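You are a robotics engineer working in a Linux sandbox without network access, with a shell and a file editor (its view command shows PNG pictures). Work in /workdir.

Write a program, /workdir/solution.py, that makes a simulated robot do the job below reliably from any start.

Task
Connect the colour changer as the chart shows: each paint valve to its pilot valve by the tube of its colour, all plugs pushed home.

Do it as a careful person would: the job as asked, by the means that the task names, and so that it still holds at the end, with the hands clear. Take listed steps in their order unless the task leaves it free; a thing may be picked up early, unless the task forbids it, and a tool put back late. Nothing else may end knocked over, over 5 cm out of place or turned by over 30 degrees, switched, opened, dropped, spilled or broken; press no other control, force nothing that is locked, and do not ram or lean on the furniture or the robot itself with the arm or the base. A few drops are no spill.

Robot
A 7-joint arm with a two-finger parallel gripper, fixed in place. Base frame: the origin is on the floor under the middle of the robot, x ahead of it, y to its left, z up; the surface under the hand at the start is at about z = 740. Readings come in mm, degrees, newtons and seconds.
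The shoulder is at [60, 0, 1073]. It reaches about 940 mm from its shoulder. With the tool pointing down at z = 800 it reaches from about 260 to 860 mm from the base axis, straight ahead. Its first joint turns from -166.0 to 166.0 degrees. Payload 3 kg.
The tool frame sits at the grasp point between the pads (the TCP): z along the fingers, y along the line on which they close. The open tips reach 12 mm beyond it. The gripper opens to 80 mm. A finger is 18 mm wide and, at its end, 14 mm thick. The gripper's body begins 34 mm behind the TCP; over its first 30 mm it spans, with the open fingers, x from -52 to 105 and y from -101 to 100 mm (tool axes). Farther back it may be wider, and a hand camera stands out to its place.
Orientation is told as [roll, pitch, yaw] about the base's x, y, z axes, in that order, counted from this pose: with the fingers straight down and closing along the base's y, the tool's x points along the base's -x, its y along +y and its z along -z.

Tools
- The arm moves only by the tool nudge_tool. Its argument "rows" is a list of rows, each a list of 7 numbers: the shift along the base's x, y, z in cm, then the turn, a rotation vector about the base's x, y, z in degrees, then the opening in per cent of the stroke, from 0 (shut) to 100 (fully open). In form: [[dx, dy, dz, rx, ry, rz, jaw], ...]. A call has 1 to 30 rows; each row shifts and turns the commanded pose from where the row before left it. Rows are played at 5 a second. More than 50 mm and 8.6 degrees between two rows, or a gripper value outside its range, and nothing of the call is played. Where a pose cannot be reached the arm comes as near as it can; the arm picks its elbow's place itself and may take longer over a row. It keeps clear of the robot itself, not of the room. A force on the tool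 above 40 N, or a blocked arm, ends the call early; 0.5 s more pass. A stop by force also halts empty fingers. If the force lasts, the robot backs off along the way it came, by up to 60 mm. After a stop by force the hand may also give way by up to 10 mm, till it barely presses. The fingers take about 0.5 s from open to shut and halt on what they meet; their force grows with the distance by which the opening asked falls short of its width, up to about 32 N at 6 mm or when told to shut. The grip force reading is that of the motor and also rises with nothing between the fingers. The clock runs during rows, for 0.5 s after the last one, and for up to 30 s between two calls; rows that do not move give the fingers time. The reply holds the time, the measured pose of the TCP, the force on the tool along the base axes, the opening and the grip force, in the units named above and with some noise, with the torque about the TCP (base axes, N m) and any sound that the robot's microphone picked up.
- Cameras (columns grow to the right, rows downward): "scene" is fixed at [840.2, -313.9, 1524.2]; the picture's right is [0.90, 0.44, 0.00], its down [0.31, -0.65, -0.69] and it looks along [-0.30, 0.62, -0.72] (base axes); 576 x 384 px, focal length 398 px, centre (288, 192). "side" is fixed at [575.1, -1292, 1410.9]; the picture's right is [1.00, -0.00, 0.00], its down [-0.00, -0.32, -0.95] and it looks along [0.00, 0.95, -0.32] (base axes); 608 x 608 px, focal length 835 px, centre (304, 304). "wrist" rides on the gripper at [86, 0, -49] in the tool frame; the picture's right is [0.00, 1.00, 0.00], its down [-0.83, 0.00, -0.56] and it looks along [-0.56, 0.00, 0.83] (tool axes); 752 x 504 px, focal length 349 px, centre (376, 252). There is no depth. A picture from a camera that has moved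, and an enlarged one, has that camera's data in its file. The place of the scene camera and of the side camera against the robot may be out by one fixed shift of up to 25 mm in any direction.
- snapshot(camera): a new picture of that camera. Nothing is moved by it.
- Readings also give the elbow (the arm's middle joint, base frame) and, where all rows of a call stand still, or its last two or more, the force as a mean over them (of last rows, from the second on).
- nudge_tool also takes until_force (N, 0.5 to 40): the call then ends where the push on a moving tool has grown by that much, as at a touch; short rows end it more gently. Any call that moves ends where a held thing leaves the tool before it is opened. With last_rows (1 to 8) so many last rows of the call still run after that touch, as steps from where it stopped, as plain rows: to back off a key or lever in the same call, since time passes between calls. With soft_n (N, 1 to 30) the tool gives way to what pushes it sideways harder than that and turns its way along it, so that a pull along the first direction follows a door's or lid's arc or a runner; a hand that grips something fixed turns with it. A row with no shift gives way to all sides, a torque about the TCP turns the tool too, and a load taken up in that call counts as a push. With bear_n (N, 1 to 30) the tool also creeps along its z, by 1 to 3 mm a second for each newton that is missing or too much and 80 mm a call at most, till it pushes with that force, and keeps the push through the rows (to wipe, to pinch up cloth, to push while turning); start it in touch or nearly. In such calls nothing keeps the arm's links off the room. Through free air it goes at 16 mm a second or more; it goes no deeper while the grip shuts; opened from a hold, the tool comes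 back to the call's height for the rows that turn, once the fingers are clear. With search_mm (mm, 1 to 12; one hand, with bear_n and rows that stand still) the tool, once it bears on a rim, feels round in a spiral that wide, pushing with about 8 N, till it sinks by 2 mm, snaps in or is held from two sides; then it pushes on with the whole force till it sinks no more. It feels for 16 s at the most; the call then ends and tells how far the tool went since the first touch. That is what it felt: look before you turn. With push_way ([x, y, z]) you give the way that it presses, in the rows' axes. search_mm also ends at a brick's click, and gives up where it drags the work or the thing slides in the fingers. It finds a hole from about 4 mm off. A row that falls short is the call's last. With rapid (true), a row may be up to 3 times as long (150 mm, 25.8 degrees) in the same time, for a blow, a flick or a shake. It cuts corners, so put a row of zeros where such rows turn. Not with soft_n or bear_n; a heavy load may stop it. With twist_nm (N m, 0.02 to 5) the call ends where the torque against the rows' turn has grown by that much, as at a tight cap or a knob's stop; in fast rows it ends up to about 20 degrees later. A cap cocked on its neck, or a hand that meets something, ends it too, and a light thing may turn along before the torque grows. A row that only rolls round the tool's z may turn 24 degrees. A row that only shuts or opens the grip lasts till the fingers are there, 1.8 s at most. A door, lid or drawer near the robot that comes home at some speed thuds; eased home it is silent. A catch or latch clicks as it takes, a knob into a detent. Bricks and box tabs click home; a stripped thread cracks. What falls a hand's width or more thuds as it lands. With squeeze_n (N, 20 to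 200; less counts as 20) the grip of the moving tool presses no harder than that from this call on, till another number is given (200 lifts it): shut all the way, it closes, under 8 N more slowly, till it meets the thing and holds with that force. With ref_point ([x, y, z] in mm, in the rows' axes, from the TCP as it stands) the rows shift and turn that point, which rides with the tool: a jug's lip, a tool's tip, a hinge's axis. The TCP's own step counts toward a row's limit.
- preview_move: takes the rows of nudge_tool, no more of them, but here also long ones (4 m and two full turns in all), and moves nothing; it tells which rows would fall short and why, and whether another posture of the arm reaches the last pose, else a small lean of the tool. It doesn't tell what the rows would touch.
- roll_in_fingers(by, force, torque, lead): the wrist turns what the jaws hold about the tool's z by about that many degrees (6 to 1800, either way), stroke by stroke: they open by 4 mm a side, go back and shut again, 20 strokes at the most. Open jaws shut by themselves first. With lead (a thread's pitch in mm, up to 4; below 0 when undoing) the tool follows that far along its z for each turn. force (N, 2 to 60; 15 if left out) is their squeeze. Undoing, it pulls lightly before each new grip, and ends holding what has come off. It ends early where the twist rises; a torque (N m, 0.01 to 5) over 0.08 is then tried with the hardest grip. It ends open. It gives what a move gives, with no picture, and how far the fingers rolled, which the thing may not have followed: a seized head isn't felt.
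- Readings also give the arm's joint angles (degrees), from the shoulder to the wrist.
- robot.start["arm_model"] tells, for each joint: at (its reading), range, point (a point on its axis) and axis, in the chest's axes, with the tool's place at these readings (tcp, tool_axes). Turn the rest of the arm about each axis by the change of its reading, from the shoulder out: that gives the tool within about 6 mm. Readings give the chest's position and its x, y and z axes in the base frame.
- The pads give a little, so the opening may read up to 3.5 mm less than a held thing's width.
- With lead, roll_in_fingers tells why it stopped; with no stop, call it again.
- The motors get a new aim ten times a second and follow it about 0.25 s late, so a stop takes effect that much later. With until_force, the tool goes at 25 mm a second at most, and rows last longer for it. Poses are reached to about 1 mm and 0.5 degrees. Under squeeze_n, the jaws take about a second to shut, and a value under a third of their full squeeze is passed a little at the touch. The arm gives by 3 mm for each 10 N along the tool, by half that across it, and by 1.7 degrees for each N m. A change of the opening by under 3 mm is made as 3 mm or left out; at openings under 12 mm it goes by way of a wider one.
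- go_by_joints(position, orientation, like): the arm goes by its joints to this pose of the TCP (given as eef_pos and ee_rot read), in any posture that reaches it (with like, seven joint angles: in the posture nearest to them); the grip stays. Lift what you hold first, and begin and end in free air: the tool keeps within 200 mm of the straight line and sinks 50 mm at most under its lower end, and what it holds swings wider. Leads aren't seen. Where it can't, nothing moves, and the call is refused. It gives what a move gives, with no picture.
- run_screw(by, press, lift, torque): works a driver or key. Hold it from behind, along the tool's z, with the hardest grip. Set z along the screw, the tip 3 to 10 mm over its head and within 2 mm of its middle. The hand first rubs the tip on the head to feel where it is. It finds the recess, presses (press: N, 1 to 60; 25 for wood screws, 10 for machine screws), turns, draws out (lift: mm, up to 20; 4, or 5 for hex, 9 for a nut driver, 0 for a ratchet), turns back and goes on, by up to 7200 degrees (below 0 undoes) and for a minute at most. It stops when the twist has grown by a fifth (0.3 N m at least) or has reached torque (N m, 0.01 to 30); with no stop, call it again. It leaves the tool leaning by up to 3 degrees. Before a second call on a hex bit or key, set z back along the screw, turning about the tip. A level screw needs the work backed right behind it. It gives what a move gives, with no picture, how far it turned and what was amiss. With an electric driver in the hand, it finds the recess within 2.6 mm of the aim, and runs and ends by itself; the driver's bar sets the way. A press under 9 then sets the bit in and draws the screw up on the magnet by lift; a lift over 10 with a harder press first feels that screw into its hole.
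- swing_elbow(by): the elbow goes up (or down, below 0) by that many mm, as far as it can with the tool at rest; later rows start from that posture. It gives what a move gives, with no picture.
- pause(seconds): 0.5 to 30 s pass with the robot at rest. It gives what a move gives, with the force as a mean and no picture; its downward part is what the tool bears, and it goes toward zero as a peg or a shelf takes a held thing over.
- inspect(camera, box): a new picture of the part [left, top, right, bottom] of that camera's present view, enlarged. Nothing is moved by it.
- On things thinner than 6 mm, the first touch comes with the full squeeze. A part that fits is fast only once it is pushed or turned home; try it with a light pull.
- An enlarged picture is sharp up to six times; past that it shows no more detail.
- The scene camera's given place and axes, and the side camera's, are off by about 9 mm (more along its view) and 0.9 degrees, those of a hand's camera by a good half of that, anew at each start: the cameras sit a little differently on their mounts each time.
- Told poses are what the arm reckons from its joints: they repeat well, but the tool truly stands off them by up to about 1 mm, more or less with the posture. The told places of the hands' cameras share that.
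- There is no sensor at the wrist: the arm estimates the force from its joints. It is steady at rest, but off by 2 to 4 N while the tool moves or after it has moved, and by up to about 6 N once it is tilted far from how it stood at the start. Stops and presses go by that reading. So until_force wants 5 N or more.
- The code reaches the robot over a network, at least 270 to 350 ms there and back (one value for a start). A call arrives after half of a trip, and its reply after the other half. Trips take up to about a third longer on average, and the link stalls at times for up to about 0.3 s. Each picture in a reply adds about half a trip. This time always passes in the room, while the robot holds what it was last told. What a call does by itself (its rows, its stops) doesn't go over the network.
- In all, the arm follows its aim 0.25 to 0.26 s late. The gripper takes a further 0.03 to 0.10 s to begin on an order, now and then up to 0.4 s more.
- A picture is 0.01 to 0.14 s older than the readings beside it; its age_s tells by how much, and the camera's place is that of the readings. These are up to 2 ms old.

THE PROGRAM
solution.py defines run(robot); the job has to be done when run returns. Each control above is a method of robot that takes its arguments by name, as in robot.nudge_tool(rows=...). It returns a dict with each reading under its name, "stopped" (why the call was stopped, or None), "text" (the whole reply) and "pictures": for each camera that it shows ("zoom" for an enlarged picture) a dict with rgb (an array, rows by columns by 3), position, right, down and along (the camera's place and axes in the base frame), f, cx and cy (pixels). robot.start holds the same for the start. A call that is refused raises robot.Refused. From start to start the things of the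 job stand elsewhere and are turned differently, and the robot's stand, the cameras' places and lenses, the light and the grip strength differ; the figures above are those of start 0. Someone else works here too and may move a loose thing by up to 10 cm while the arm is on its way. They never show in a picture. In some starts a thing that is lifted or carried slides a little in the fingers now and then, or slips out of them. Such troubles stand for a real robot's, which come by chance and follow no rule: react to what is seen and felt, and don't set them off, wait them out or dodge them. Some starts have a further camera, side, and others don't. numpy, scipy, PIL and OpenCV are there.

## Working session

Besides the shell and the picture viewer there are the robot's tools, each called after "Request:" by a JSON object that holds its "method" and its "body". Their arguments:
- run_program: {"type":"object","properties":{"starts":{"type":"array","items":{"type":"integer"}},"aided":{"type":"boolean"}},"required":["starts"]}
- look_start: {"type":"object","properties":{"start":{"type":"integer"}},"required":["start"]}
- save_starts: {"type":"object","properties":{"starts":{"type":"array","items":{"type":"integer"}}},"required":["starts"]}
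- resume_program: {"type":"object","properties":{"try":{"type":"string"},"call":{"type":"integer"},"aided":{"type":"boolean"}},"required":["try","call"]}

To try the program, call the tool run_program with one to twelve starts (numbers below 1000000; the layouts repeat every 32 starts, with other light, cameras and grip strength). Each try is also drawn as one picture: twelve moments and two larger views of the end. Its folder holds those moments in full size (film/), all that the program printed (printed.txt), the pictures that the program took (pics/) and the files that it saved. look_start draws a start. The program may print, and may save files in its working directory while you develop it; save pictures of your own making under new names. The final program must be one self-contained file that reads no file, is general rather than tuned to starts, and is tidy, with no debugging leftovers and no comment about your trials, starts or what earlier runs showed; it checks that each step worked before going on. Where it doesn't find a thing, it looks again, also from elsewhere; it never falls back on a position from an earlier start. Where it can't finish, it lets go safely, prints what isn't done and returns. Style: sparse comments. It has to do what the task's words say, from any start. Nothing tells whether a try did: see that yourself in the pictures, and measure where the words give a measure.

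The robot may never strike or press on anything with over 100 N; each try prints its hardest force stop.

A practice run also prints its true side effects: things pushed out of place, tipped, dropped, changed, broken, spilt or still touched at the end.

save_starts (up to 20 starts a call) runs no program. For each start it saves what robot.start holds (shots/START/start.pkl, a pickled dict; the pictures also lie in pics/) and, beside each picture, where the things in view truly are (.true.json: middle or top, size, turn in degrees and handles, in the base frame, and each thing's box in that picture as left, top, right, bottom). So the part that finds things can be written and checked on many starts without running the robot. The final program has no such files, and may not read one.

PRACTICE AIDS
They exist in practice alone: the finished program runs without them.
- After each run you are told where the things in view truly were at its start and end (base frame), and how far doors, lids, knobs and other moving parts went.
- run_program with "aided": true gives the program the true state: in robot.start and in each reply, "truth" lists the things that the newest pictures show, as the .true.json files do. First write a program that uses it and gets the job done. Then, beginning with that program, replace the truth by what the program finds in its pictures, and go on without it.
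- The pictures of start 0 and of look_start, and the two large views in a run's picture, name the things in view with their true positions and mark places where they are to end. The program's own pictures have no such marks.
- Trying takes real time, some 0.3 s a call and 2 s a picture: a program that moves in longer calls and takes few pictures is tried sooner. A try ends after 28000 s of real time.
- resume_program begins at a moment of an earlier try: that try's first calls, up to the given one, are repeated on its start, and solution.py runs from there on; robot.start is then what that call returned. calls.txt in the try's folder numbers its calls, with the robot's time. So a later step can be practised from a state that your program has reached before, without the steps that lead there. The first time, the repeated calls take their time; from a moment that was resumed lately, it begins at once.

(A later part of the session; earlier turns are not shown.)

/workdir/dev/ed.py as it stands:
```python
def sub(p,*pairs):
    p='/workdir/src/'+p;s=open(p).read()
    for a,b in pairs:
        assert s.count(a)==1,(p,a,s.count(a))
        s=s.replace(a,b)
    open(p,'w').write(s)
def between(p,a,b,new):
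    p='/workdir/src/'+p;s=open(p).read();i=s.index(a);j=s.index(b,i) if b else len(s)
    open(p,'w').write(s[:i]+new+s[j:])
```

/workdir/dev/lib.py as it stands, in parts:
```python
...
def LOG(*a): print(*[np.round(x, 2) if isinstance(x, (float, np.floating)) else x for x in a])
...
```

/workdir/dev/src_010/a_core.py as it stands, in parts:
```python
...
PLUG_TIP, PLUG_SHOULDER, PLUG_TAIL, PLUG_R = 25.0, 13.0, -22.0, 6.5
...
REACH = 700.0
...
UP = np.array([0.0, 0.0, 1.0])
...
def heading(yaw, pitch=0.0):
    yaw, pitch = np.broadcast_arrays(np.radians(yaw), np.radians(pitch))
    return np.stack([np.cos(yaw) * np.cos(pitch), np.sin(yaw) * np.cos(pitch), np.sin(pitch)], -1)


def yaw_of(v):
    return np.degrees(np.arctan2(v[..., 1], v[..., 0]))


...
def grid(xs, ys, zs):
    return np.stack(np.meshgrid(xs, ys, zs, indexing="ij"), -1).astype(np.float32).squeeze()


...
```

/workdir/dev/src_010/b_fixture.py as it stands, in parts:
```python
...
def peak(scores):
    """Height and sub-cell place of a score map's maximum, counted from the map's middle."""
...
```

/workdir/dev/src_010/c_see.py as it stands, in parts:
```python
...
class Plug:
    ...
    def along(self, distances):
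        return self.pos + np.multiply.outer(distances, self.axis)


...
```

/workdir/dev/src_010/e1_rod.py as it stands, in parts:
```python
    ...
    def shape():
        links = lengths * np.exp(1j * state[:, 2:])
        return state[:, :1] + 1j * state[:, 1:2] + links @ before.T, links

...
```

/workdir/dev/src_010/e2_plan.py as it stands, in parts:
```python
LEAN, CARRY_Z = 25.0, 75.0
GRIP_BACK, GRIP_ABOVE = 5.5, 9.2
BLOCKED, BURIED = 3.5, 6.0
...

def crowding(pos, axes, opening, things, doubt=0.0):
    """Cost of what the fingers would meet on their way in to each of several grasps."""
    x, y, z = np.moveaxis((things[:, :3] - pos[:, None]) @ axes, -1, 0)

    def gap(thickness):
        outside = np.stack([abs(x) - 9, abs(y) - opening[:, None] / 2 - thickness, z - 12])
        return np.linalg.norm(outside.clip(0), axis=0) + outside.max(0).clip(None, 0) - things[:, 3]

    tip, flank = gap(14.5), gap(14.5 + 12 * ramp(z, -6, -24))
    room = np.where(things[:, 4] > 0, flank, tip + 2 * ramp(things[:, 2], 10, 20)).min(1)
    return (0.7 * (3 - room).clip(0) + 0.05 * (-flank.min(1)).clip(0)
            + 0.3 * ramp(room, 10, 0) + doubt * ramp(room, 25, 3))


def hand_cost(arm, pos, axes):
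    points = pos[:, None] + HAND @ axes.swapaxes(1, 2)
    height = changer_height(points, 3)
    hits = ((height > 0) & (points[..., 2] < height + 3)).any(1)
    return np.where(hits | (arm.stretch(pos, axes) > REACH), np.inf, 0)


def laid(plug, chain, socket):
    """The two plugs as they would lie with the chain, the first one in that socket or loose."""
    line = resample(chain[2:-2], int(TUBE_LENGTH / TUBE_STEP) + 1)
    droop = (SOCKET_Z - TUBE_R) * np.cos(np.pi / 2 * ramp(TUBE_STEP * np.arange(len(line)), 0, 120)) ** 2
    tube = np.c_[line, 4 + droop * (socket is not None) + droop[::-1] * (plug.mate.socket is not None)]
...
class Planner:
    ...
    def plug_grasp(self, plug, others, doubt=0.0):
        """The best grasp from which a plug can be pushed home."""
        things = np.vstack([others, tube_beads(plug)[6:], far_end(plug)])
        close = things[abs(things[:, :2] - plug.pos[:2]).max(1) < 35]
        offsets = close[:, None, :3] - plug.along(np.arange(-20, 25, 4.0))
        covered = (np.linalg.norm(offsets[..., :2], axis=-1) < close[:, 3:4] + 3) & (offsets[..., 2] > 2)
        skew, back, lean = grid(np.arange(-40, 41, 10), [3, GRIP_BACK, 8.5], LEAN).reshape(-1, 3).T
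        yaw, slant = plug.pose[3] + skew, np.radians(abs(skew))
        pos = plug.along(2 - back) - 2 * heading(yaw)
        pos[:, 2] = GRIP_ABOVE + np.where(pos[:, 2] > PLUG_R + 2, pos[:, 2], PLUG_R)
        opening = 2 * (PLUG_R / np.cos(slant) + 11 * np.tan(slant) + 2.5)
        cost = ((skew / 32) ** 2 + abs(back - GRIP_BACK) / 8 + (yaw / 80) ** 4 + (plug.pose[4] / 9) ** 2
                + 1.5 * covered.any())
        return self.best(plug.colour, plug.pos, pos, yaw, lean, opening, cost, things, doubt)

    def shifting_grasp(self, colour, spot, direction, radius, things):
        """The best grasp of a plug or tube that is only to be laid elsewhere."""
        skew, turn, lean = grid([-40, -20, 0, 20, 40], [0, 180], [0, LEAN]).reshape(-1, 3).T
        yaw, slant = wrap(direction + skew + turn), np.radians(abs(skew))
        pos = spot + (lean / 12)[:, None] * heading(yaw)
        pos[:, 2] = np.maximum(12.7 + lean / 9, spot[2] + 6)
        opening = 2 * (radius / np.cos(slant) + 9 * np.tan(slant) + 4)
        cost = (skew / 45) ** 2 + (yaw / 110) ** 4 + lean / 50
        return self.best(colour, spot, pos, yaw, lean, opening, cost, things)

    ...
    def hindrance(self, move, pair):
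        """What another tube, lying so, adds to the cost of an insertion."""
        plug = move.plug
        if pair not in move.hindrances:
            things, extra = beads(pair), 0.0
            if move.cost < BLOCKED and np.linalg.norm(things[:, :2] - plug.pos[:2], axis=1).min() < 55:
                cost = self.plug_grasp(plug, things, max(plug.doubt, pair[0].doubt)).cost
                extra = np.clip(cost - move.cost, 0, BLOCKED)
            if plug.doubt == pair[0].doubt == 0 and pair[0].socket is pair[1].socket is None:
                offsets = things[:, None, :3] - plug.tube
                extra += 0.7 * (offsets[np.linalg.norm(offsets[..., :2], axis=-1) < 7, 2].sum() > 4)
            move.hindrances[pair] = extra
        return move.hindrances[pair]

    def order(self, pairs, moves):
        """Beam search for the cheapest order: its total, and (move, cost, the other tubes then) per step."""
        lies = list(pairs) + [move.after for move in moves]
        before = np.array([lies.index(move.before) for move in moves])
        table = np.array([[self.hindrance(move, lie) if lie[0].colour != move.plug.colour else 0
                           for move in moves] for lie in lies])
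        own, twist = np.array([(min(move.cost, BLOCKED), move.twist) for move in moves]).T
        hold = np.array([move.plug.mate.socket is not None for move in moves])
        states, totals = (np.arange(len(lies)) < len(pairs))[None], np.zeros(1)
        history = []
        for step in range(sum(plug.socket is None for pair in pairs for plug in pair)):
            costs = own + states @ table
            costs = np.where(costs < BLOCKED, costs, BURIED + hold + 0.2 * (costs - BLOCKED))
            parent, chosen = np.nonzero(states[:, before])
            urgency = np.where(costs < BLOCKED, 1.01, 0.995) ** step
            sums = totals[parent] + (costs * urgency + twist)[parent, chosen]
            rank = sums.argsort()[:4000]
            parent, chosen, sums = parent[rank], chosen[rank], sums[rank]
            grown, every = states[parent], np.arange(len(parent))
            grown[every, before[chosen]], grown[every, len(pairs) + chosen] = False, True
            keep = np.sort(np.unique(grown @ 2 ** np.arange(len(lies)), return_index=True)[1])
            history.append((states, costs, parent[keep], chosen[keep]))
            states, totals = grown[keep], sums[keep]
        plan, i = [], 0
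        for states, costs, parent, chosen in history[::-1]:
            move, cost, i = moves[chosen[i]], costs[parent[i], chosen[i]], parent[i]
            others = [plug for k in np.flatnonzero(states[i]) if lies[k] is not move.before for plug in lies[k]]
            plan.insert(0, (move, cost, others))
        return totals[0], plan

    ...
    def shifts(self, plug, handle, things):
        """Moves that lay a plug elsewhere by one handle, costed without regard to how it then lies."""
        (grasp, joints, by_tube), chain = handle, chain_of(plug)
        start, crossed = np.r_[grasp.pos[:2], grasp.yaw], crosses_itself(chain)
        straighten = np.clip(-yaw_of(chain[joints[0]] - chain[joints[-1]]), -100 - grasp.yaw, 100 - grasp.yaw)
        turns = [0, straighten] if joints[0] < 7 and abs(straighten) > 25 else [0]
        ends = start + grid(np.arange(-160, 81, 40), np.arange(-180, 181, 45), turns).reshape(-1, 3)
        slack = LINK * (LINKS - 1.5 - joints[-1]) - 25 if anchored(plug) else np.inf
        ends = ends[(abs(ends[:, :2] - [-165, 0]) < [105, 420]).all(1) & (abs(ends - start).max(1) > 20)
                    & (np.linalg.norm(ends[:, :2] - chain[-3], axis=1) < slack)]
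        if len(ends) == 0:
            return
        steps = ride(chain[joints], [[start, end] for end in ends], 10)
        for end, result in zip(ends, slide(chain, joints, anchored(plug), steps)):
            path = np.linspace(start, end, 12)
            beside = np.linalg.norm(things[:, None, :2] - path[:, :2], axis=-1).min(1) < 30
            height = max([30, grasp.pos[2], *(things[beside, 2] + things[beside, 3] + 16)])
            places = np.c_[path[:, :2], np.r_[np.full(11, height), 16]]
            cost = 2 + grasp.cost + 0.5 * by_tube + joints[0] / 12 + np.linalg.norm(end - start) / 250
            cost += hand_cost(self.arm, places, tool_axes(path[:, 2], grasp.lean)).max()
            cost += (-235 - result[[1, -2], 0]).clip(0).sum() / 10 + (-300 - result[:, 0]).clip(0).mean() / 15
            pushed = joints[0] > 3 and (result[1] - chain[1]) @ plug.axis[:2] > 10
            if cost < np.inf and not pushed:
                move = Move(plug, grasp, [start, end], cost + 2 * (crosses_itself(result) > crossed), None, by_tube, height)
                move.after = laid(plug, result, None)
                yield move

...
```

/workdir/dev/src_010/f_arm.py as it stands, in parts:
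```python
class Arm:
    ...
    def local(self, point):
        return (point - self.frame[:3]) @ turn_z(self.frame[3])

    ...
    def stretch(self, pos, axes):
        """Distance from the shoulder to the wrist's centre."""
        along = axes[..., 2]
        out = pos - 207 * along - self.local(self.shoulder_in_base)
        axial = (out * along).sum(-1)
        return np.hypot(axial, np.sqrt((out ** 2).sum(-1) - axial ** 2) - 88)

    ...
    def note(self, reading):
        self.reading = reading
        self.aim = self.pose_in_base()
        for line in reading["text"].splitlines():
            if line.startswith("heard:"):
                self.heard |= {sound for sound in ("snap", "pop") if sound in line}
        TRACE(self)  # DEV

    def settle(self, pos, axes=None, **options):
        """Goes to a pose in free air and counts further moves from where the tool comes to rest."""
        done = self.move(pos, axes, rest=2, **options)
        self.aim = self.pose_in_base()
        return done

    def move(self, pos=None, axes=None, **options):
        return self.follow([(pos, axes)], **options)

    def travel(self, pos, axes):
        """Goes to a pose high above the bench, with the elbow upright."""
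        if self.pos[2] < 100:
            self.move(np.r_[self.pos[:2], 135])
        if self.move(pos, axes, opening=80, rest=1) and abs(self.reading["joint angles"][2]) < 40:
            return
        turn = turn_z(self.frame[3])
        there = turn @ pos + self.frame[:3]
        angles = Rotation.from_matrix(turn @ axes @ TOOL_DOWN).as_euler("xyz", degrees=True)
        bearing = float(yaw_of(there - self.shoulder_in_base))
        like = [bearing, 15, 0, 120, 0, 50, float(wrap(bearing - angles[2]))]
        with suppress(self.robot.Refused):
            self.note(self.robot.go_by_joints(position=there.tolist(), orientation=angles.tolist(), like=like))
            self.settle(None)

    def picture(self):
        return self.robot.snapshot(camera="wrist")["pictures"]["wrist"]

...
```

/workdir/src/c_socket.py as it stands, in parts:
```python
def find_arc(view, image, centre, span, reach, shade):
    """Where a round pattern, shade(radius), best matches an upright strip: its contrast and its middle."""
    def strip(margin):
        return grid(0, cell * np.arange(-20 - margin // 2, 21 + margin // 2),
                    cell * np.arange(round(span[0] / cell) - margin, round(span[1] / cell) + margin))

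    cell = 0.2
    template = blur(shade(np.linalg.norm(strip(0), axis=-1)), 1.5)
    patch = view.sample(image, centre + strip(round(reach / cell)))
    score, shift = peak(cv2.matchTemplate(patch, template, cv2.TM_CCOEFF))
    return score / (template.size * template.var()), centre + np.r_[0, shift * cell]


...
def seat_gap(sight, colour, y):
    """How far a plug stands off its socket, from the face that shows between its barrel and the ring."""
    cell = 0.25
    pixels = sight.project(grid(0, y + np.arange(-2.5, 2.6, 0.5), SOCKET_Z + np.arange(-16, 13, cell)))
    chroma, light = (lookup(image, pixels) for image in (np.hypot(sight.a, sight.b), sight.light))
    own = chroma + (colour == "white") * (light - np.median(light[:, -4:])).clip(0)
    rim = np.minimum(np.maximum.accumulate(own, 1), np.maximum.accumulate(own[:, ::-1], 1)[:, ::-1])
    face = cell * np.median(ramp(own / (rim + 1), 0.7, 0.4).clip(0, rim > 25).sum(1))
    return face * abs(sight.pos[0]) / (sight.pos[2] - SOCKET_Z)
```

```bash
cd /workdir/dev && python3 - <<'E'
from ed import *
sub('c_socket.py',("""    score, shift = peak(cv2.matchTemplate(patch, template, cv2.TM_CCOEFF))
""","""    scores = cv2.matchTemplate(patch, template, cv2.TM_CCOEFF)
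    score, shift = peak(scores * (1 - 0.3 * np.linspace(-1, 1, scores.shape[1]) ** 2))
"""),("np.arange(-16, 13, cell)","np.arange(-16, 10.5, cell)"))
between('f_arm.py','    def travel(self','    def picture(self','''    def unwind(self):
        """Draws the hand up and back with the wrist as it stands, and takes the plain posture there."""
        joints, inward = self.reading["joint angles"], self.inward(self.pos)
        tilt = Rotation.from_rotvec((abs(joints[1]) + joints[3] - 115) * np.cross(UP, inward), degrees=True)
        pos = np.r_[(self.local(self.shoulder_in_base) - 420 * inward)[:2], 340]
        self.move(pos, tilt.as_matrix() @ self.axes)
        LOG("UNWIND", np.array(joints), np.array(self.reading["joint angles"]), self.pos)  # DEV
        if self.pos[2] > 270:
            bearing = float(yaw_of(-inward) + self.frame[3])
            with suppress(self.robot.Refused):
                self.note(self.robot.go_by_joints(position=self.aim[0].tolist(), orientation=[0, 0, bearing],
                                                  like=[bearing, -20, 0, 135, 0, 65, 0]))
            self.settle(None)

    def travel(self, pos, axes):
        """Goes to a pose high above the bench, with the hand open and the arm unwound."""
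        if self.pos[2] < 125:
            self.move(np.r_[self.pos[:2], 140])
        if (np.abs(self.reading["joint angles"])[[2, 4]] > [45, 80]).any():
            self.unwind()
        if not self.move(pos, axes, opening=80, rest=1):
            self.unwind()
            self.move(pos, axes, rest=1)

''')
sub('e2_plan.py',
("""    return np.where(hits | (arm.stretch(pos, axes) > REACH), np.inf, 0)
""","""    return np.where(hits | (arm.stretch(pos, axes) > REACH), np.inf, 0)


def wrist_cost(arm, pos, yaw):
    \"\"\"Grows as the hand turns aside, steeply toward the ends of the last joint's range.\"\"\"
    return (yaw / 125) ** 2 + ((yaw - yaw_of(-arm.inward(pos)) - 35) / 130) ** 8
"""),
("""        yaw, slant = plug.pose[3] + skew, np.radians(abs(skew))
        pos = plug.along(2 - back) - 2 * heading(yaw)
        pos[:, 2] = GRIP_ABOVE + np.where(pos[:, 2] > PLUG_R + 2, pos[:, 2], PLUG_R)
        opening = 2 * (PLUG_R / np.cos(slant) + 11 * np.tan(slant) + 2.5)
        cost = ((skew / 32) ** 2 + abs(back - GRIP_BACK) / 8 + (yaw / 80) ** 4 + (plug.pose[4] / 9) ** 2
                + 1.5 * covered.any())
""","""        yaw, slant = plug.pose[3] + skew, np.radians(abs(skew))
        pos = plug.along(2 - back) - 2 * heading(yaw, tilt) + GRIP_ABOVE * heading(yaw, tilt + 90)
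        flat = tilt == 0 and plug.pos[2] < PLUG_R + 2
        pos[:, 2] = np.maximum(0 if flat else pos[:, 2], lowest(lean))
        opening = 2 * (PLUG_R / np.cos(slant) + 11 * np.tan(slant) + 2.5)
        cost = ((skew / 28) ** 2 + abs(back - GRIP_BACK) / 8 + wrist_cost(self.arm, pos, yaw) + abs(tilt) / 30
                + ((plug.pose[4] - tilt) / 7) ** 2 + 1.5 * covered.any())
"""),
("""        skew, back, lean = grid(np.arange(-40, 41, 10), [3, GRIP_BACK, 8.5], LEAN).reshape(-1, 3).T
""","""        tilt = np.clip(plug.pose[4], -35, 4) if abs(plug.pose[4]) > 3.5 else 0
        skew, back, lean = grid(np.arange(-40, 41, 10), [3, GRIP_BACK, 8.5], LEAN + tilt).reshape(-1, 3).T
"""),
("""def crowding(pos""","""def lowest(lean):
    \"\"\"The tool's height at which the fingertips just clear the bench.\"\"\"
    return 12 * np.cos(np.radians(lean)) + 9 * np.sin(np.radians(abs(lean))) + 1


def crowding(pos"""),
("""        pos[:, 2] = np.maximum(12.7 + lean / 9, spot[2] + 6)
""","""        pos[:, 2] = np.maximum(lowest(lean), spot[2] + 6)
"""),
("""        cost = (skew / 45) ** 2 + (yaw / 110) ** 4 + lean / 50
""","""        straightened = wrist_cost(self.arm, pos, yaw - direction).clip(0, 3)
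        cost = (skew / 45) ** 2 + 0.5 * (wrist_cost(self.arm, pos, yaw) + straightened) + lean / 50
"""),
("""        straighten = np.clip(-yaw_of(chain[joints[0]] - chain[joints[-1]]), -100 - grasp.yaw, 100 - grasp.yaw)
""","""        straighten = np.clip(-yaw_of(chain[joints[0]] - chain[joints[-1]]), -90 - grasp.yaw, 170 - grasp.yaw)
"""),
("""            if plug.doubt == pair[0].doubt == 0 and pair[0].socket is pair[1].socket is None:
                offsets = things[:, None, :3] - plug.tube
                extra += 0.7 * (offsets[np.linalg.norm(offsets[..., :2], axis=-1) < 7, 2].sum() > 4)
""","""            if plug.doubt == pair[0].doubt == 0 and None in (pair[0].socket, pair[1].socket):
                offsets = things[:, None, :3] - plug.tube
                extra += 1.2 * (offsets[np.linalg.norm(offsets[..., :2], axis=-1) < 7, 2].sum() > 4)
"""),
("""        states, totals = (np.arange""","""        begun = np.array([(one.socket is None) != (other.socket is None) for one, other in lies], float)
        states, totals = (np.arange"""),
("""            sums = totals[parent] + (costs * urgency + twist)[parent, chosen]
""","""            left_waiting = (states @ begun)[:, None] - hold
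            sums = totals[parent] + (costs * urgency + twist + 2.5 * left_waiting)[parent, chosen]
"""),
("""            urgency = np.where(costs < BLOCKED, 1.01, 0.995) ** step
""","""            urgency = np.where(costs < BLOCKED, 1.01, 0.995) ** step
"""),
)
E
cat t8.py
```

```text
# planner rollouts on the model
import lib
from lib import *
lib.LOG=lambda *a:0
ims=[]
for r,idx in [(a.split(':')[0],int(a.split(':')[1])) for a in sys.argv[1:]]:
    frame,mount,plugs=load_survey(sorted(glob.glob(rundir(r)+'/*survey.pkl'))[idx]);plugs=[p for p in plugs if p.mate]
    P=Planner(fake_arm(r,frame),SOCK);out=[]
    for n in range(26):
        t=time.time();m=P.choose(plugs)
        if m is None: break
        p=m.plug;ch=chain_of(p);P.tried.append(m)
        if m.socket: j=[0,1,2];way=[(*m.grasp.pos[:2],p.pose[3]),*m.way,(-18.5,m.socket,0)]
        else:
            k=np.linalg.norm((ch[1:]+ch[:-1])/2-m.grasp.spot[:2],axis=1).argmin();j=[k,k+1] if m.by_tube else [0,1,2];way=m.way
        res=slide(ch,j,anchored(p),ride(ch[j],[way]))[0]
        if not m.socket:
            def ex(im,Q):
                cv2.arrowedLine(im,Q(way[0]),Q(way[1]),(0,0,0),2);cv2.polylines(im,[np.array([Q(q) for q in res])],False,(255,0,255),1)
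            ims.append(topview(plugs,.5,extra=ex,labels=False))
        plugs=[q for q in plugs if q.colour!=p.colour]+list(laid(p,res,m.socket))
        out.append(f"{p.colour[:3]}>{m.socket or 'DRAG'}({m.cost:.1f},{time.time()-t:.0f}s)")
    print(r,sum(p.socket is None for p in plugs),' '.join(out))
if ims: tile(ims,3)
```

```bash
cd /workdir; wc -l src/*.py; cat src/a_core.py src/f_arm.py src/g_setup.py
```

```text
  114 src/a_core.py
   75 src/b_fixture.py
  341 src/c_see.py
   42 src/c_socket.py
   67 src/d_chart.py
   77 src/e1_rod.py
  334 src/e2_plan.py
  137 src/f_arm.py
   51 src/g_setup.py
  271 src/h_job.py
 1509 total
"""Connects the colour changer's pilot tubes as its chart shows.

Lengths are mm, angles degrees. The work frame lies on the bench under the middle of the
socket row: x into the valve blocks, y along them to the left, z up.
"""
from contextlib import suppress

import cv2
import numpy as np
from scipy import ndimage
from scipy.optimize import least_squares, linear_sum_assignment
from scipy.spatial.transform import Rotation

COLOURS = ("red", "orange", "yellow", "green", "blue", "purple", "white", "brown")
HUES = {"red": 0, "orange": 25, "yellow": 52, "green": 130, "blue": 218, "purple": 274}

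# The colour changer
BENCH_Z = 740.0
PAINT_Y = np.array([119.0, 85, 51, 17, -17, -51, -85, -119])
PILOT_Y = np.array([286.0, 252, 218, 184, -184, -218, -252, -286])
SOCKET_Y = np.r_[PAINT_Y, PILOT_Y]
SOCKET_Z, LABEL_Z, CAP_X, CAP_Z = 39.8, 62.0, 25.0, 111.0

# A plug's pin, barrel and ferrule: (rear, front, rear radius, front radius) from the barrel's middle
PLUG_PARTS = np.array([[13.0, 25, 2.5, 2.5], [-13, 13, 6.4, 6.4], [-22, -13, 3, 4.5]])
PLUG_TIP, PLUG_SHOULDER, PLUG_TAIL, PLUG_R = 25.0, 13.0, -22.0, 6.5
IN_SOCKET = np.array([11, 4, 5, 14, 18])
TUBE_LENGTH, TUBE_R, TUBE_STEP = 360.0, 2.2, 5.0

# The arm
REACH = 700.0
CAMERA_AT, CAMERA_ALONG = np.array([86, 0, -48.5]), np.array([-0.562, 0, 0.827])
TOOL_DOWN = np.diag([-1.0, 1.0, -1.0])
UP = np.array([0.0, 0.0, 1.0])


class GiveUp(Exception):
    pass


def unit(v):
    return v / np.maximum(np.linalg.norm(v, axis=-1, keepdims=True), 1e-9)


def wrap(angle):
    return (angle + 180) % 360 - 180


def turn_z(angle):
    return Rotation.from_euler("z", angle, degrees=True).as_matrix()


def heading(yaw, pitch=0.0):
    yaw, pitch = np.broadcast_arrays(np.radians(yaw), np.radians(pitch))
    return np.stack([np.cos(yaw) * np.cos(pitch), np.sin(yaw) * np.cos(pitch), np.sin(pitch)], -1)


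def yaw_of(v):
    return np.degrees(np.arctan2(v[..., 1], v[..., 0]))


def tool_axes(yaw=0.0, lean=0.0, roll=0.0):
    """Tool axes as columns; a positive lean swings the fingertips forward."""
    angles = np.stack(np.broadcast_arrays(roll, -lean, yaw), -1)
    return Rotation.from_euler("xyz", angles, degrees=True).as_matrix() @ TOOL_DOWN


def grid(xs, ys, zs):
    return np.stack(np.meshgrid(xs, ys, zs, indexing="ij"), -1).astype(np.float32).squeeze()


def blur(image, sigma):
    return cv2.GaussianBlur(image.astype(np.float32), (0, 0), sigma)


def ramp(x, zero, one):
    return np.clip((x - zero) / (one - zero), 0, 1)


def lookup(image, pixels):
    """Bilinear values of an image at pixel places of any shape; zero outside."""
    flat = pixels.reshape(-1, 2)
    width = min(max(len(flat), 1), 4096)
    padded = np.zeros((len(flat) // width + 1, width, 2), np.float32)
    padded.reshape(-1, 2)[:len(flat)] = flat.clip(-9, 9999)
    values = cv2.remap(image.astype(np.float32, copy=False), padded, None, cv2.INTER_LINEAR)
    depth = image.shape[2:]
    return values.reshape(-1, *depth)[:len(flat)].reshape(pixels.shape[:-1] + depth)


class View:
    """A picture with its camera in the work frame (frame: x, y, z, yaw in the base frame)."""

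    def __init__(self, picture, frame, mount=np.zeros(6)):
        told = np.stack([picture[k] for k in ("right", "down", "along")], 1)
        told = Rotation.from_matrix(told).as_matrix()
        back = turn_z(-frame[3])
        self.pos = back @ (picture["position"] + told @ mount[:3] - frame[:3])
        self.axes = back @ told @ Rotation.from_rotvec(mount[3:], degrees=True).as_matrix()
        self.f, self.centre = picture["f"], np.array([picture["cx"], picture["cy"]]) - 0.5
        self.rgb = picture["rgb"]

    def project(self, points):
        q = (points - self.pos) @ self.axes
        return q[..., :2] * (self.f / np.maximum(q[..., 2:], 1.0)) + self.centre

    def sample(self, image, points):
        return lookup(image, self.project(points))

    def shows(self, points):
        uv = self.project(points)
        return ((uv >= 0) & (uv <= np.array(self.rgb.shape[1::-1]) - 1)).all(-1)


class Arm:
    """Moves the tool and takes wrist pictures, all in the work frame."""

    def __init__(self, robot):
        self.robot = robot
        self.frame, self.mount = np.array([0, 0, BENCH_Z, 0]), np.zeros(6)
        self.reading = robot.start
        self.opening = self.reading["grip_width"]
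        self.shoulder_in_base = np.array(self.reading["chest position"]) + [60, 0, 0]
        self.aim = self.pose_in_base()
        self.heard = set()

    def pose_in_base(self):
        turn = Rotation.from_euler("xyz", self.reading["ee_rot"], degrees=True).as_matrix()
        return np.array(self.reading["eef_pos"]), turn @ TOOL_DOWN

    def local(self, point):
        return (point - self.frame[:3]) @ turn_z(self.frame[3])

    @property
    def pos(self):
        return self.local(self.pose_in_base()[0])

    @property
    def axes(self):
        return turn_z(-self.frame[3]) @ self.pose_in_base()[1]

    @property
    def force(self):
        return np.array(self.reading["wrist_force"]) @ turn_z(self.frame[3])

    @property
    def width(self):
        return self.reading["grip_width"]

    def stretch(self, pos, axes):
        """Distance from the shoulder to the wrist's centre."""
        along = axes[..., 2]
        out = pos - 207 * along - self.local(self.shoulder_in_base)
        axial = (out * along).sum(-1)
        return np.hypot(axial, np.sqrt((out ** 2).sum(-1) - axial ** 2) - 88)

    def rows(self, poses, step):
        turn, (here, facing), rows = turn_z(self.frame[3]), self.aim, []
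        for pos, axes in poses:
            there = here if pos is None else turn @ pos + self.frame[:3]
            turned = facing if axes is None else turn @ axes
            spin = Rotation.from_matrix(turned @ facing.T).as_rotvec(degrees=True)
            count = int(max(np.linalg.norm(there - here) / step, np.linalg.norm(spin) / 8)) + 1
            row = np.r_[(there - here) / 10, spin] / count
            rows += [row.tolist() + [float(np.clip(self.opening / 0.8, 0, 100))]] * count
            here, facing = there, turned
        return rows, (here, facing)

    def follow(self, poses, opening=None, step=45.0, rest=0, **options):
        """Goes through the poses; False if the move was stopped."""
        if opening is not None:
            self.opening = opening
        rows, aim = self.rows(poses, step)
        rows += [[0.0] * 6 + rows[-1][6:]] * rest
        for first in range(0, len(rows), 30):
            self.note(self.robot.nudge_tool(rows=rows[first:first + 30], **options))
            if self.reading["stopped"] or "out of reach" in self.reading["text"]:
                return False
        if "bear_n" not in options:
            self.aim = aim
        return True

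    def note(self, reading):
        self.reading = reading
        self.aim = self.pose_in_base()
        for line in reading["text"].splitlines():
            if line.startswith("heard:"):
                self.heard |= {sound for sound in ("snap", "pop") if sound in line}
        TRACE(self)  # DEV

    def settle(self, pos, axes=None, **options):
        """Goes to a pose in free air and counts further moves from where the tool comes to rest."""
        done = self.move(pos, axes, rest=2, **options)
        self.aim = self.pose_in_base()
        return done

    def move(self, pos=None, axes=None, **options):
        return self.follow([(pos, axes)], **options)

    def unwind(self):
        """Draws the hand up and back with the wrist as it stands, and takes the plain posture there."""
        joints, inward = self.reading["joint angles"], self.inward(self.pos)
        tilt = Rotation.from_rotvec((abs(joints[1]) + joints[3] - 115) * np.cross(UP, inward), degrees=True)
        pos = np.r_[(self.local(self.shoulder_in_base) - 420 * inward)[:2], 340]
        self.move(pos, tilt.as_matrix() @ self.axes)
        LOG("UNWIND", np.array(joints), np.array(self.reading["joint angles"]), self.pos)  # DEV
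        if self.pos[2] > 270:
            bearing = float(yaw_of(-inward) + self.frame[3])
            with suppress(self.robot.Refused):
                self.note(self.robot.go_by_joints(position=self.aim[0].tolist(), orientation=[0, 0, bearing],
                                                  like=[bearing, -20, 0, 135, 0, 65, 0]))
            self.settle(None)

    def travel(self, pos, axes):
        """Goes to a pose high above the bench, with the hand open and the arm unwound."""
        if self.pos[2] < 125:
            self.move(np.r_[self.pos[:2], 140])
        if (np.abs(self.reading["joint angles"])[[2, 4]] > [45, 80]).any():
            self.unwind()
        if not self.move(pos, axes, opening=80, rest=1):
            self.unwind()
            self.move(pos, axes, rest=1)

    def picture(self):
        return self.robot.snapshot(camera="wrist")["pictures"]["wrist"]

    def inward(self, pos):
        return unit((self.local(self.shoulder_in_base) - pos) * [1, 1, 0])

    def picture_from(self, pos, axes):
        while self.stretch(pos, axes) > REACH - 20:
            pos = pos + 5 * self.inward(pos)
        self.travel(pos, axes)
        return self.picture()

    def picture_of(self, target, eye):
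        """A picture of a point, from as near to eye as the arm reaches."""
        while True:
            along = unit(np.subtract(target, eye))
            roll = np.arcsin(np.clip(along[1] / CAMERA_ALONG[2], -0.7, 0.7))
            lean = np.arctan2(along[0], -along[2]) + np.arctan2(CAMERA_ALONG[0], CAMERA_ALONG[2] * np.cos(roll))
            axes = tool_axes(0, np.degrees(lean), np.degrees(roll))
            pos = eye - axes @ CAMERA_AT
            if self.stretch(pos, axes) <= REACH - 20:
                return self.picture_from(pos, axes)
            eye = eye + 5 * self.inward(pos)

    def view(self, picture):
        return View(picture, self.frame, self.mount)


def find_changer(arm):
    """Sets the work frame roughly and returns a wrist picture of the whole changer."""
    base = np.array([0, 0, BENCH_Z, 0])

    def pictures():
        start = arm.robot.start["pictures"]
        yield from (start[name] for name in ("wrist", "scene", "side") if name in start)
        for bearing in (45, 0, -45, 80):
            arm.frame = base
            yield arm.picture_from(430 * heading(bearing) + 330 * UP, tool_axes(bearing, 10))
            yield arm.robot.snapshot(camera="scene")["pictures"]["scene"]

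    for picture in pictures():
        for confirmed in (False, True):
            score, x, y, yaw = guess_changer(View(picture, base))
            if score < 8:
                break
            arm.frame = np.array([x, y, BENCH_Z, yaw])
            if confirmed:
                return picture
            picture = arm.picture_from(np.array([-130, 0, 220]), tool_axes(0, 12))
    raise GiveUp("the colour changer was not found")


def calibrate(arm, overview):
    """Refines the work frame and the camera mount from several views of the sockets."""
    stations = [([-100, 0, 140], (0, 20, 0)), ([-120, 230, 110], (-30, 20, 0)),
                ([-90, 200, 130], (0, 8, 20)), ([-80, 20, 100], (0, 25, 0)),
                ([-110, -150, 130], (0, 18, -20)), ([-130, -180, 110], (28, 22, 0))]
    sightings, error = [], np.inf

    def add(picture, reach):
        view = arm.view(picture)
        rings = find_rings(view, reach)
        if len(rings) < 3:
            return error
        points, seen = map(np.array, zip(*rings))
        sightings.append((picture, points, view.project(seen)))
        arm.frame, arm.mount, misfit = adjust(sightings, arm.frame, arm.mount)
        LOG("cal", len(rings), arm.frame, arm.mount, round(misfit, 2))  # DEV
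        return misfit

    add(overview, 15)
    for lift in (0, 25):
        for pos, angles in stations:
            error = add(arm.picture_from(pos + lift * UP, tool_axes(*angles)), 12)
        if len(sightings) >= 6 and error < 1.5:
            return
    raise GiveUp("the sockets could not be measured")
```

```bash
cd /workdir; cat src/h_job.py
```

```text
def read_wiring(arm):
    """For each colour the y of its paint valve's socket and of its pilot valve's."""
    def sight(pos, lean):
        return Sight(arm.picture_from(np.array(pos), tool_axes(0, lean)), arm.frame, arm.mount)

    for back, aside, up in ((0, 0, 0), (20, 50, 20), (20, -50, 20), (-10, 0, 40), (40, 0, -10)):
        digits = pilot_digits([sight([-100 - back, y + aside / 3, 150], 22) for y in (-235, 235)])
        pilots = digits is not None and read_chart(sight([-40 - back, aside, 325 + up], 35), digits)
        if pilots:
            return {colour: (y, PILOT_Y[pilots[colour]]) for colour, y in zip(COLOURS, PAINT_Y)}
    raise GiveUp("the chart could not be read")


def find_hole(view, y):
    """The middle of a socket, from the strip of its ring that shows between the shut fingers."""
    def strip(margin):
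        return grid(0, np.arange(-5.7 - margin, 5.71 + margin, cell), np.arange(-4.5 - margin, 11 + margin, cell))

    cell, centre = 0.15, np.array([0, y, SOCKET_Z])
    radius = np.linalg.norm(strip(0), axis=-1)
    template = blur((radius > 5.75) & (radius < 8.5), 2.5)
    patch = view.sample(view.rgb, centre + strip(20 * cell))
    score, shift = peak(cv2.matchTemplate(patch[..., 0] - patch[..., 2], template, cv2.TM_CCOEFF_NORMED))
    LOG("hole", score, shift * cell)  # DEV
    return centre + (score > 0.7) * np.r_[0, shift * cell]


class Job:
    def __init__(self, arm):
        self.arm = arm
        self.sockets, self.latched = {}, set()
        self.looks = 0

    def sight(self, picture):
        return Sight(picture, self.arm.frame, self.arm.mount)

    def sweep(self, stations):
        stations = stations[::-1] if self.arm.pos[1] > 0 else stations
        return [self.sight(self.arm.picture_of(target, eye)) for target, eye in stations]

    def overhead(self):
        self.looks += 1
        ys = np.linspace(-370, 370, 8) + 20 * (self.looks % 3 - 1)
        return self.sweep([([-100, y, 0], [-205, y, 265]) if n % 2 else ([-85, y, 0], [-115, y, 290])
                           for n, y in enumerate(ys)])

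    def aslant(self):
        ys = np.linspace(-420, 420, 10) + 20 * (self.looks % 3 - 1)
        return self.sweep([([-110, y, 0], [-250, 0.9 * y, 175]) if n % 2 else ([-160, y, 0], [-190, 0.8 * y, 300])
                           for n, y in enumerate(ys)])

    def holds_plug(self):
        return 9 < self.arm.width < 13.5

    def let_go(self):
        arm = self.arm
        arm.move(opening=max(arm.width + 7.5, 14) if arm.opening < arm.width - 1 else None)
        arm.move(arm.pos - 60 * arm.axes[:, 2], step=20)

    def offset_seen(self, move):
        """How far to the side the thing to be grasped now lies; None if it is not there."""
        plug, grasp = move.plug, move.grasp
        sight, side = self.sight(self.arm.picture()), grasp.axes[:, 1]
        if move.by_tube:
            offsets = np.arange(-5, 5.1, 0.5)
            mask = sight.sample(sight.masks[plug.colour], grasp.spot + offsets[:, None] * side)
            LOG("hover tube", mask.max(), mask @ offsets / (mask.sum() + 1e-6))  # DEV
            return side * np.clip(mask @ offsets / mask.sum(), -2, 2) if mask.max() > 0.3 else None
        pose, support = fit_plug([sight], plug.colour, plug.pose,
                                 lambda pose: (pose - plug.pose) * [0.3, 0.3, 1, 0.1, 0.5])
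        aside, score = (pose[:3] - plug.pos) @ side, plug_score([sight] * 2, plug.colour, plug.pose)
        LOG("hover", pose - plug.pose, aside, support, score)  # DEV
        if support < 0.3 or score < 0.2 or abs(aside) > 3.5 or abs(pose[3] - plug.pose[3]) > 12:
            return None
        return side * aside

    def pick(self, move):
        arm, grasp = self.arm, move.grasp
        arm.travel(np.r_[grasp.hover[:2], 150], grasp.axes)
        offset = self.offset_seen(move) if arm.settle(grasp.hover, grasp.axes) else None
        if offset is None:
            return False
        pos = grasp.pos + offset
        arm.move(opening=grasp.opening)
        arm.move(pos - move.by_tube * 1.2 * UP, grasp.axes, until_force=10)
        LOG("down", arm.pos - pos, arm.force)  # DEV
        if np.linalg.norm(arm.pos - pos) < 3:
            arm.move(opening=1.5 * move.by_tube, rest=1)
            LOG("shut", arm.width)  # DEV
            if 2 < arm.width < 6.5 if move.by_tube else self.holds_plug():
                return True
        self.let_go()
        return False

    def lay_down(self):
        arm = self.arm
        arm.move(np.r_[arm.pos[:2], 17], until_force=8)
        self.let_go()

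    def shift(self, move):
        self.arm.follow(move.poses(), step=20, until_force=11)
        LOG("shifted", self.arm.pos, self.arm.force, self.arm.width)  # DEV
        self.lay_down()

    def push_home(self):
        """Pushes the held plug on from partly in, and tries it with a light pull."""
        arm = self.arm
        line = arm.pos * [0, 1, 1]
        for reach in (-8, -4):
            if "snap" in arm.heard and reach > -8:
                break
            arm.move(line + [reach, 0, 0], step=2.5, until_force=27, rest=1)
            LOG("push", arm.pos, arm.force, arm.heard)  # DEV
        home = line + [arm.pos[0] - 0.5, 0, 0]
        arm.move(home, step=5)
        slack = arm.force[0]
        arm.move(home - [3.5, 0, 0], step=4, rest=2)
        firm = arm.force[0] - slack > 5 and home[0] - arm.pos[0] < 1.8
        LOG("pull", arm.pos - home, arm.force[0], slack, firm, arm.heard)  # DEV
        arm.move(home + [1, 0, 0], step=5)
        done = "snap" in arm.heard and "pop" not in arm.heard
        arm.heard.clear()
        return done, firm

    def press(self, y, x):
        """Grips a plug that sits in its socket with its barrel's middle at x, and pushes it home."""
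        arm = self.arm
        arm.move(np.array([x - 8, y, SOCKET_Z + GRIP_ABOVE - 1]), until_force=10)
        arm.move(opening=0, rest=1)
        arm.heard.clear()
        if self.holds_plug() and any(self.push_home()):
            self.latched.add(y)
        self.let_go()

    def press_again(self, plug):
        arm, axes = self.arm, tool_axes(0, LEAN)
        hover = np.array([plug.pos[0] - 8, plug.socket, SOCKET_Z + GRIP_ABOVE]) - 45 * axes[:, 2]
        arm.travel(np.r_[hover[:2], 150], axes)
        if arm.settle(hover, axes, opening=19):
            self.press(plug.socket, plug.pos[0])

    def measure_held(self, colour, y, held):
        """The held plug and the socket's hole, from one close picture."""
        arm = self.arm
        sight = self.sight(arm.robot.inspect(camera="wrist", box=[253, 320, 499, 485])["pictures"]["zoom"])
        expected = np.r_[arm.pos + held, 0, 0]

        def doubt(pose):
            return np.tile((pose - expected) * [0.4, 0.03, 0.03, 0.1, 0.015], 10)

        fits = [fit_plug([sight], colour, expected + [0, 0, dz, 0, pitch], doubt, reaches=(3, 2, 1, 0.6))
                for dz, pitch in ((0, 0), (0, 10), (0, -10), (-3, 0))]
        pose, support = max(fits, key=lambda fit: fit[1] - 0.002 * abs(fit[0][4]))
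        LOG("held", pose - expected, support, arm.width, [round(float(f[0][4]), 1) for f in fits])  # DEV
        return Plug(colour, pose if support > 0.3 else expected), find_hole(sight, y)

    def enter(self, move):
        """Sets the held plug's pin into the socket."""
        arm, y, axes = self.arm, move.socket, tool_axes(0, LEAN)
        held = np.array([(move.plug.pos - move.grasp.pos) @ heading(move.grasp.yaw), 0, -GRIP_ABOVE])
        front = np.array([-14 - PLUG_TIP, y, SOCKET_Z - 12]) - held
        arm.move(np.r_[front[:2], 65], axes)
        for attempt in range(2):
            if not arm.settle(front, axes, step=12) or not self.holds_plug():
                return False
            plug, hole = self.measure_held(move.plug.colour, y, held)
            if abs(plug.pose[4]) > 12:
                return False
            mouth = arm.pos + hole - plug.along(PLUG_TIP)
            level = arm.pos + hole - plug.along(-3.0)
            near = mouth - [5, 0, 0]
            arm.move(mouth - [10, 0, 0], step=8)
            arm.settle(near, step=8)
            if abs(arm.pos - near)[1:].max() > 0.5:
                arm.settle(near)
            free = arm.force[0]
            arm.heard.discard("snap")
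            arm.follow([(mouth + [3, 0, 0], None), (np.r_[mouth[0] + 8, level[1:]], None)], step=2, until_force=12)
            LOG("entry", arm.pos - mouth, arm.force[0] - free)  # DEV
            if attempt and arm.pos[0] < mouth[0] + 4:
                arm.move(bear_n=12, search_mm=4, push_way=heading(arm.frame[3]).tolist())
                LOG("search", arm.pos - mouth, arm.force[0] - free)  # DEV
            if arm.pos[0] > mouth[0] + 4 or "snap" in arm.heard:
                return self.holds_plug()
            arm.move(mouth - [12, 0, 0], step=5)
        return False

    def connect(self, move):
        arm = self.arm
        if not arm.follow(move.poses(), step=20) or not self.holds_plug():
            LOG("CARRY FAILED", arm.width, arm.reading["stopped"])  # DEV
            self.lay_down() if arm.width > 2 else self.let_go()
        elif not self.enter(move):
            LOG("ENTER FAILED", arm.width, arm.reading["stopped"])  # DEV
            if arm.width > 2:
                arm.follow(move.poses()[::-1] + [(move.grasp.pos + 20 * UP, None)], step=20)
                self.lay_down()
            else:
                self.let_go()
        else:
            self.heed_pop()
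            if self.push_home()[0]:
                self.latched.add(move.socket)
            else: LOG("NO SNAP")  # DEV
            self.let_go()

    def heed_pop(self):
        """A plug that was heard to come out may be any of them."""
        if "pop" in self.arm.heard:
            LOG("POP")  # DEV
            self.latched.clear()
            self.arm.heard.discard("pop")

    def next_move(self, planner):
        sights = self.overhead()
        found = find_plugs(sights, self.sockets, self.latched)
        plugs = join_up(sights, found)
        SAVE("survey", (self.arm.frame, self.arm.mount, [(p.colour, p.pose, p.tube, p.socket, p.score) for p in plugs]))  # DEV
        LOG("survey", len(found), "seated", sum(p.socket is not None for p in plugs), "latched", len(self.latched))  # DEV
        move = planner.choose(plugs)
        if len(found) < len(SOCKET_Y) and (move is None or move.socket is None):
            more = self.aslant()
            found = find_plugs(more, self.sockets, self.latched, found)
            plugs = join_up(sights + more, found)
            SAVE("survey", (self.arm.frame, self.arm.mount, [(p.colour, p.pose, p.tube, p.socket, p.score) for p in plugs]))  # DEV
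            LOG("SURVEY2", len(found))  # DEV
            move = planner.choose(plugs)
        return plugs, move

    def work(self):
        arm = self.arm
        calibrate(arm, find_changer(arm))
        self.sockets = read_wiring(arm)
        planner, idle, presses = Planner(arm, self.sockets), 0, []
        for _ in range(60):
            plugs, move = self.next_move(planner)
            self.latched &= {plug.socket for plug in plugs}
            if len(self.latched) == len(SOCKET_Y):
                return
            unsure = [plug for plug in plugs
                      if plug.socket not in {None, *self.latched} and presses.count(plug.socket) < 4]
            idle = 0 if move or unsure else idle + 1
            if idle == 3:
                raise GiveUp("no further plug could be found and grasped")
            for plug in unsure:
                LOG("PRESS", plug.colour, plug.pose)  # DEV
                presses.append(plug.socket)
                self.press_again(plug)
            if move and not unsure:
                LOG("PICK" if move.socket else "DRAG", move.plug.colour, move.plug.pose, "to", move.socket or np.array(move.way[-1]), move.grasp.pos, move.grasp.yaw, move.grasp.lean, move.by_tube, "cost", move.cost, move.grasp.cost)  # DEV
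                planner.tried.append(move)
                if self.pick(move):
                    self.shift(move) if move.socket is None else self.connect(move)
                else: LOG("PICK FAILED")  # DEV
            self.heed_pop()
        raise GiveUp("too many attempts failed")


def run(robot):
    robot = Counted(robot)  # DEV
    arm = Arm(robot)
    job = Job(arm)
    try:
        job.work()
        print("All eight tubes are connected as the chart shows.")
    except (GiveUp, robot.Refused) as reason:
        if arm.pos[2] < 100:
            job.lay_down() if arm.opening < 5 and arm.pos[0] < -40 else job.let_go()
            arm.move(arm.pos + 100 * UP)
        open_ones = [colour for colour in COLOURS if not job.latched >= set(job.sockets.get(colour, [None]))]
        print(f"Not done: {', '.join(open_ones)} ({reason}).")
```

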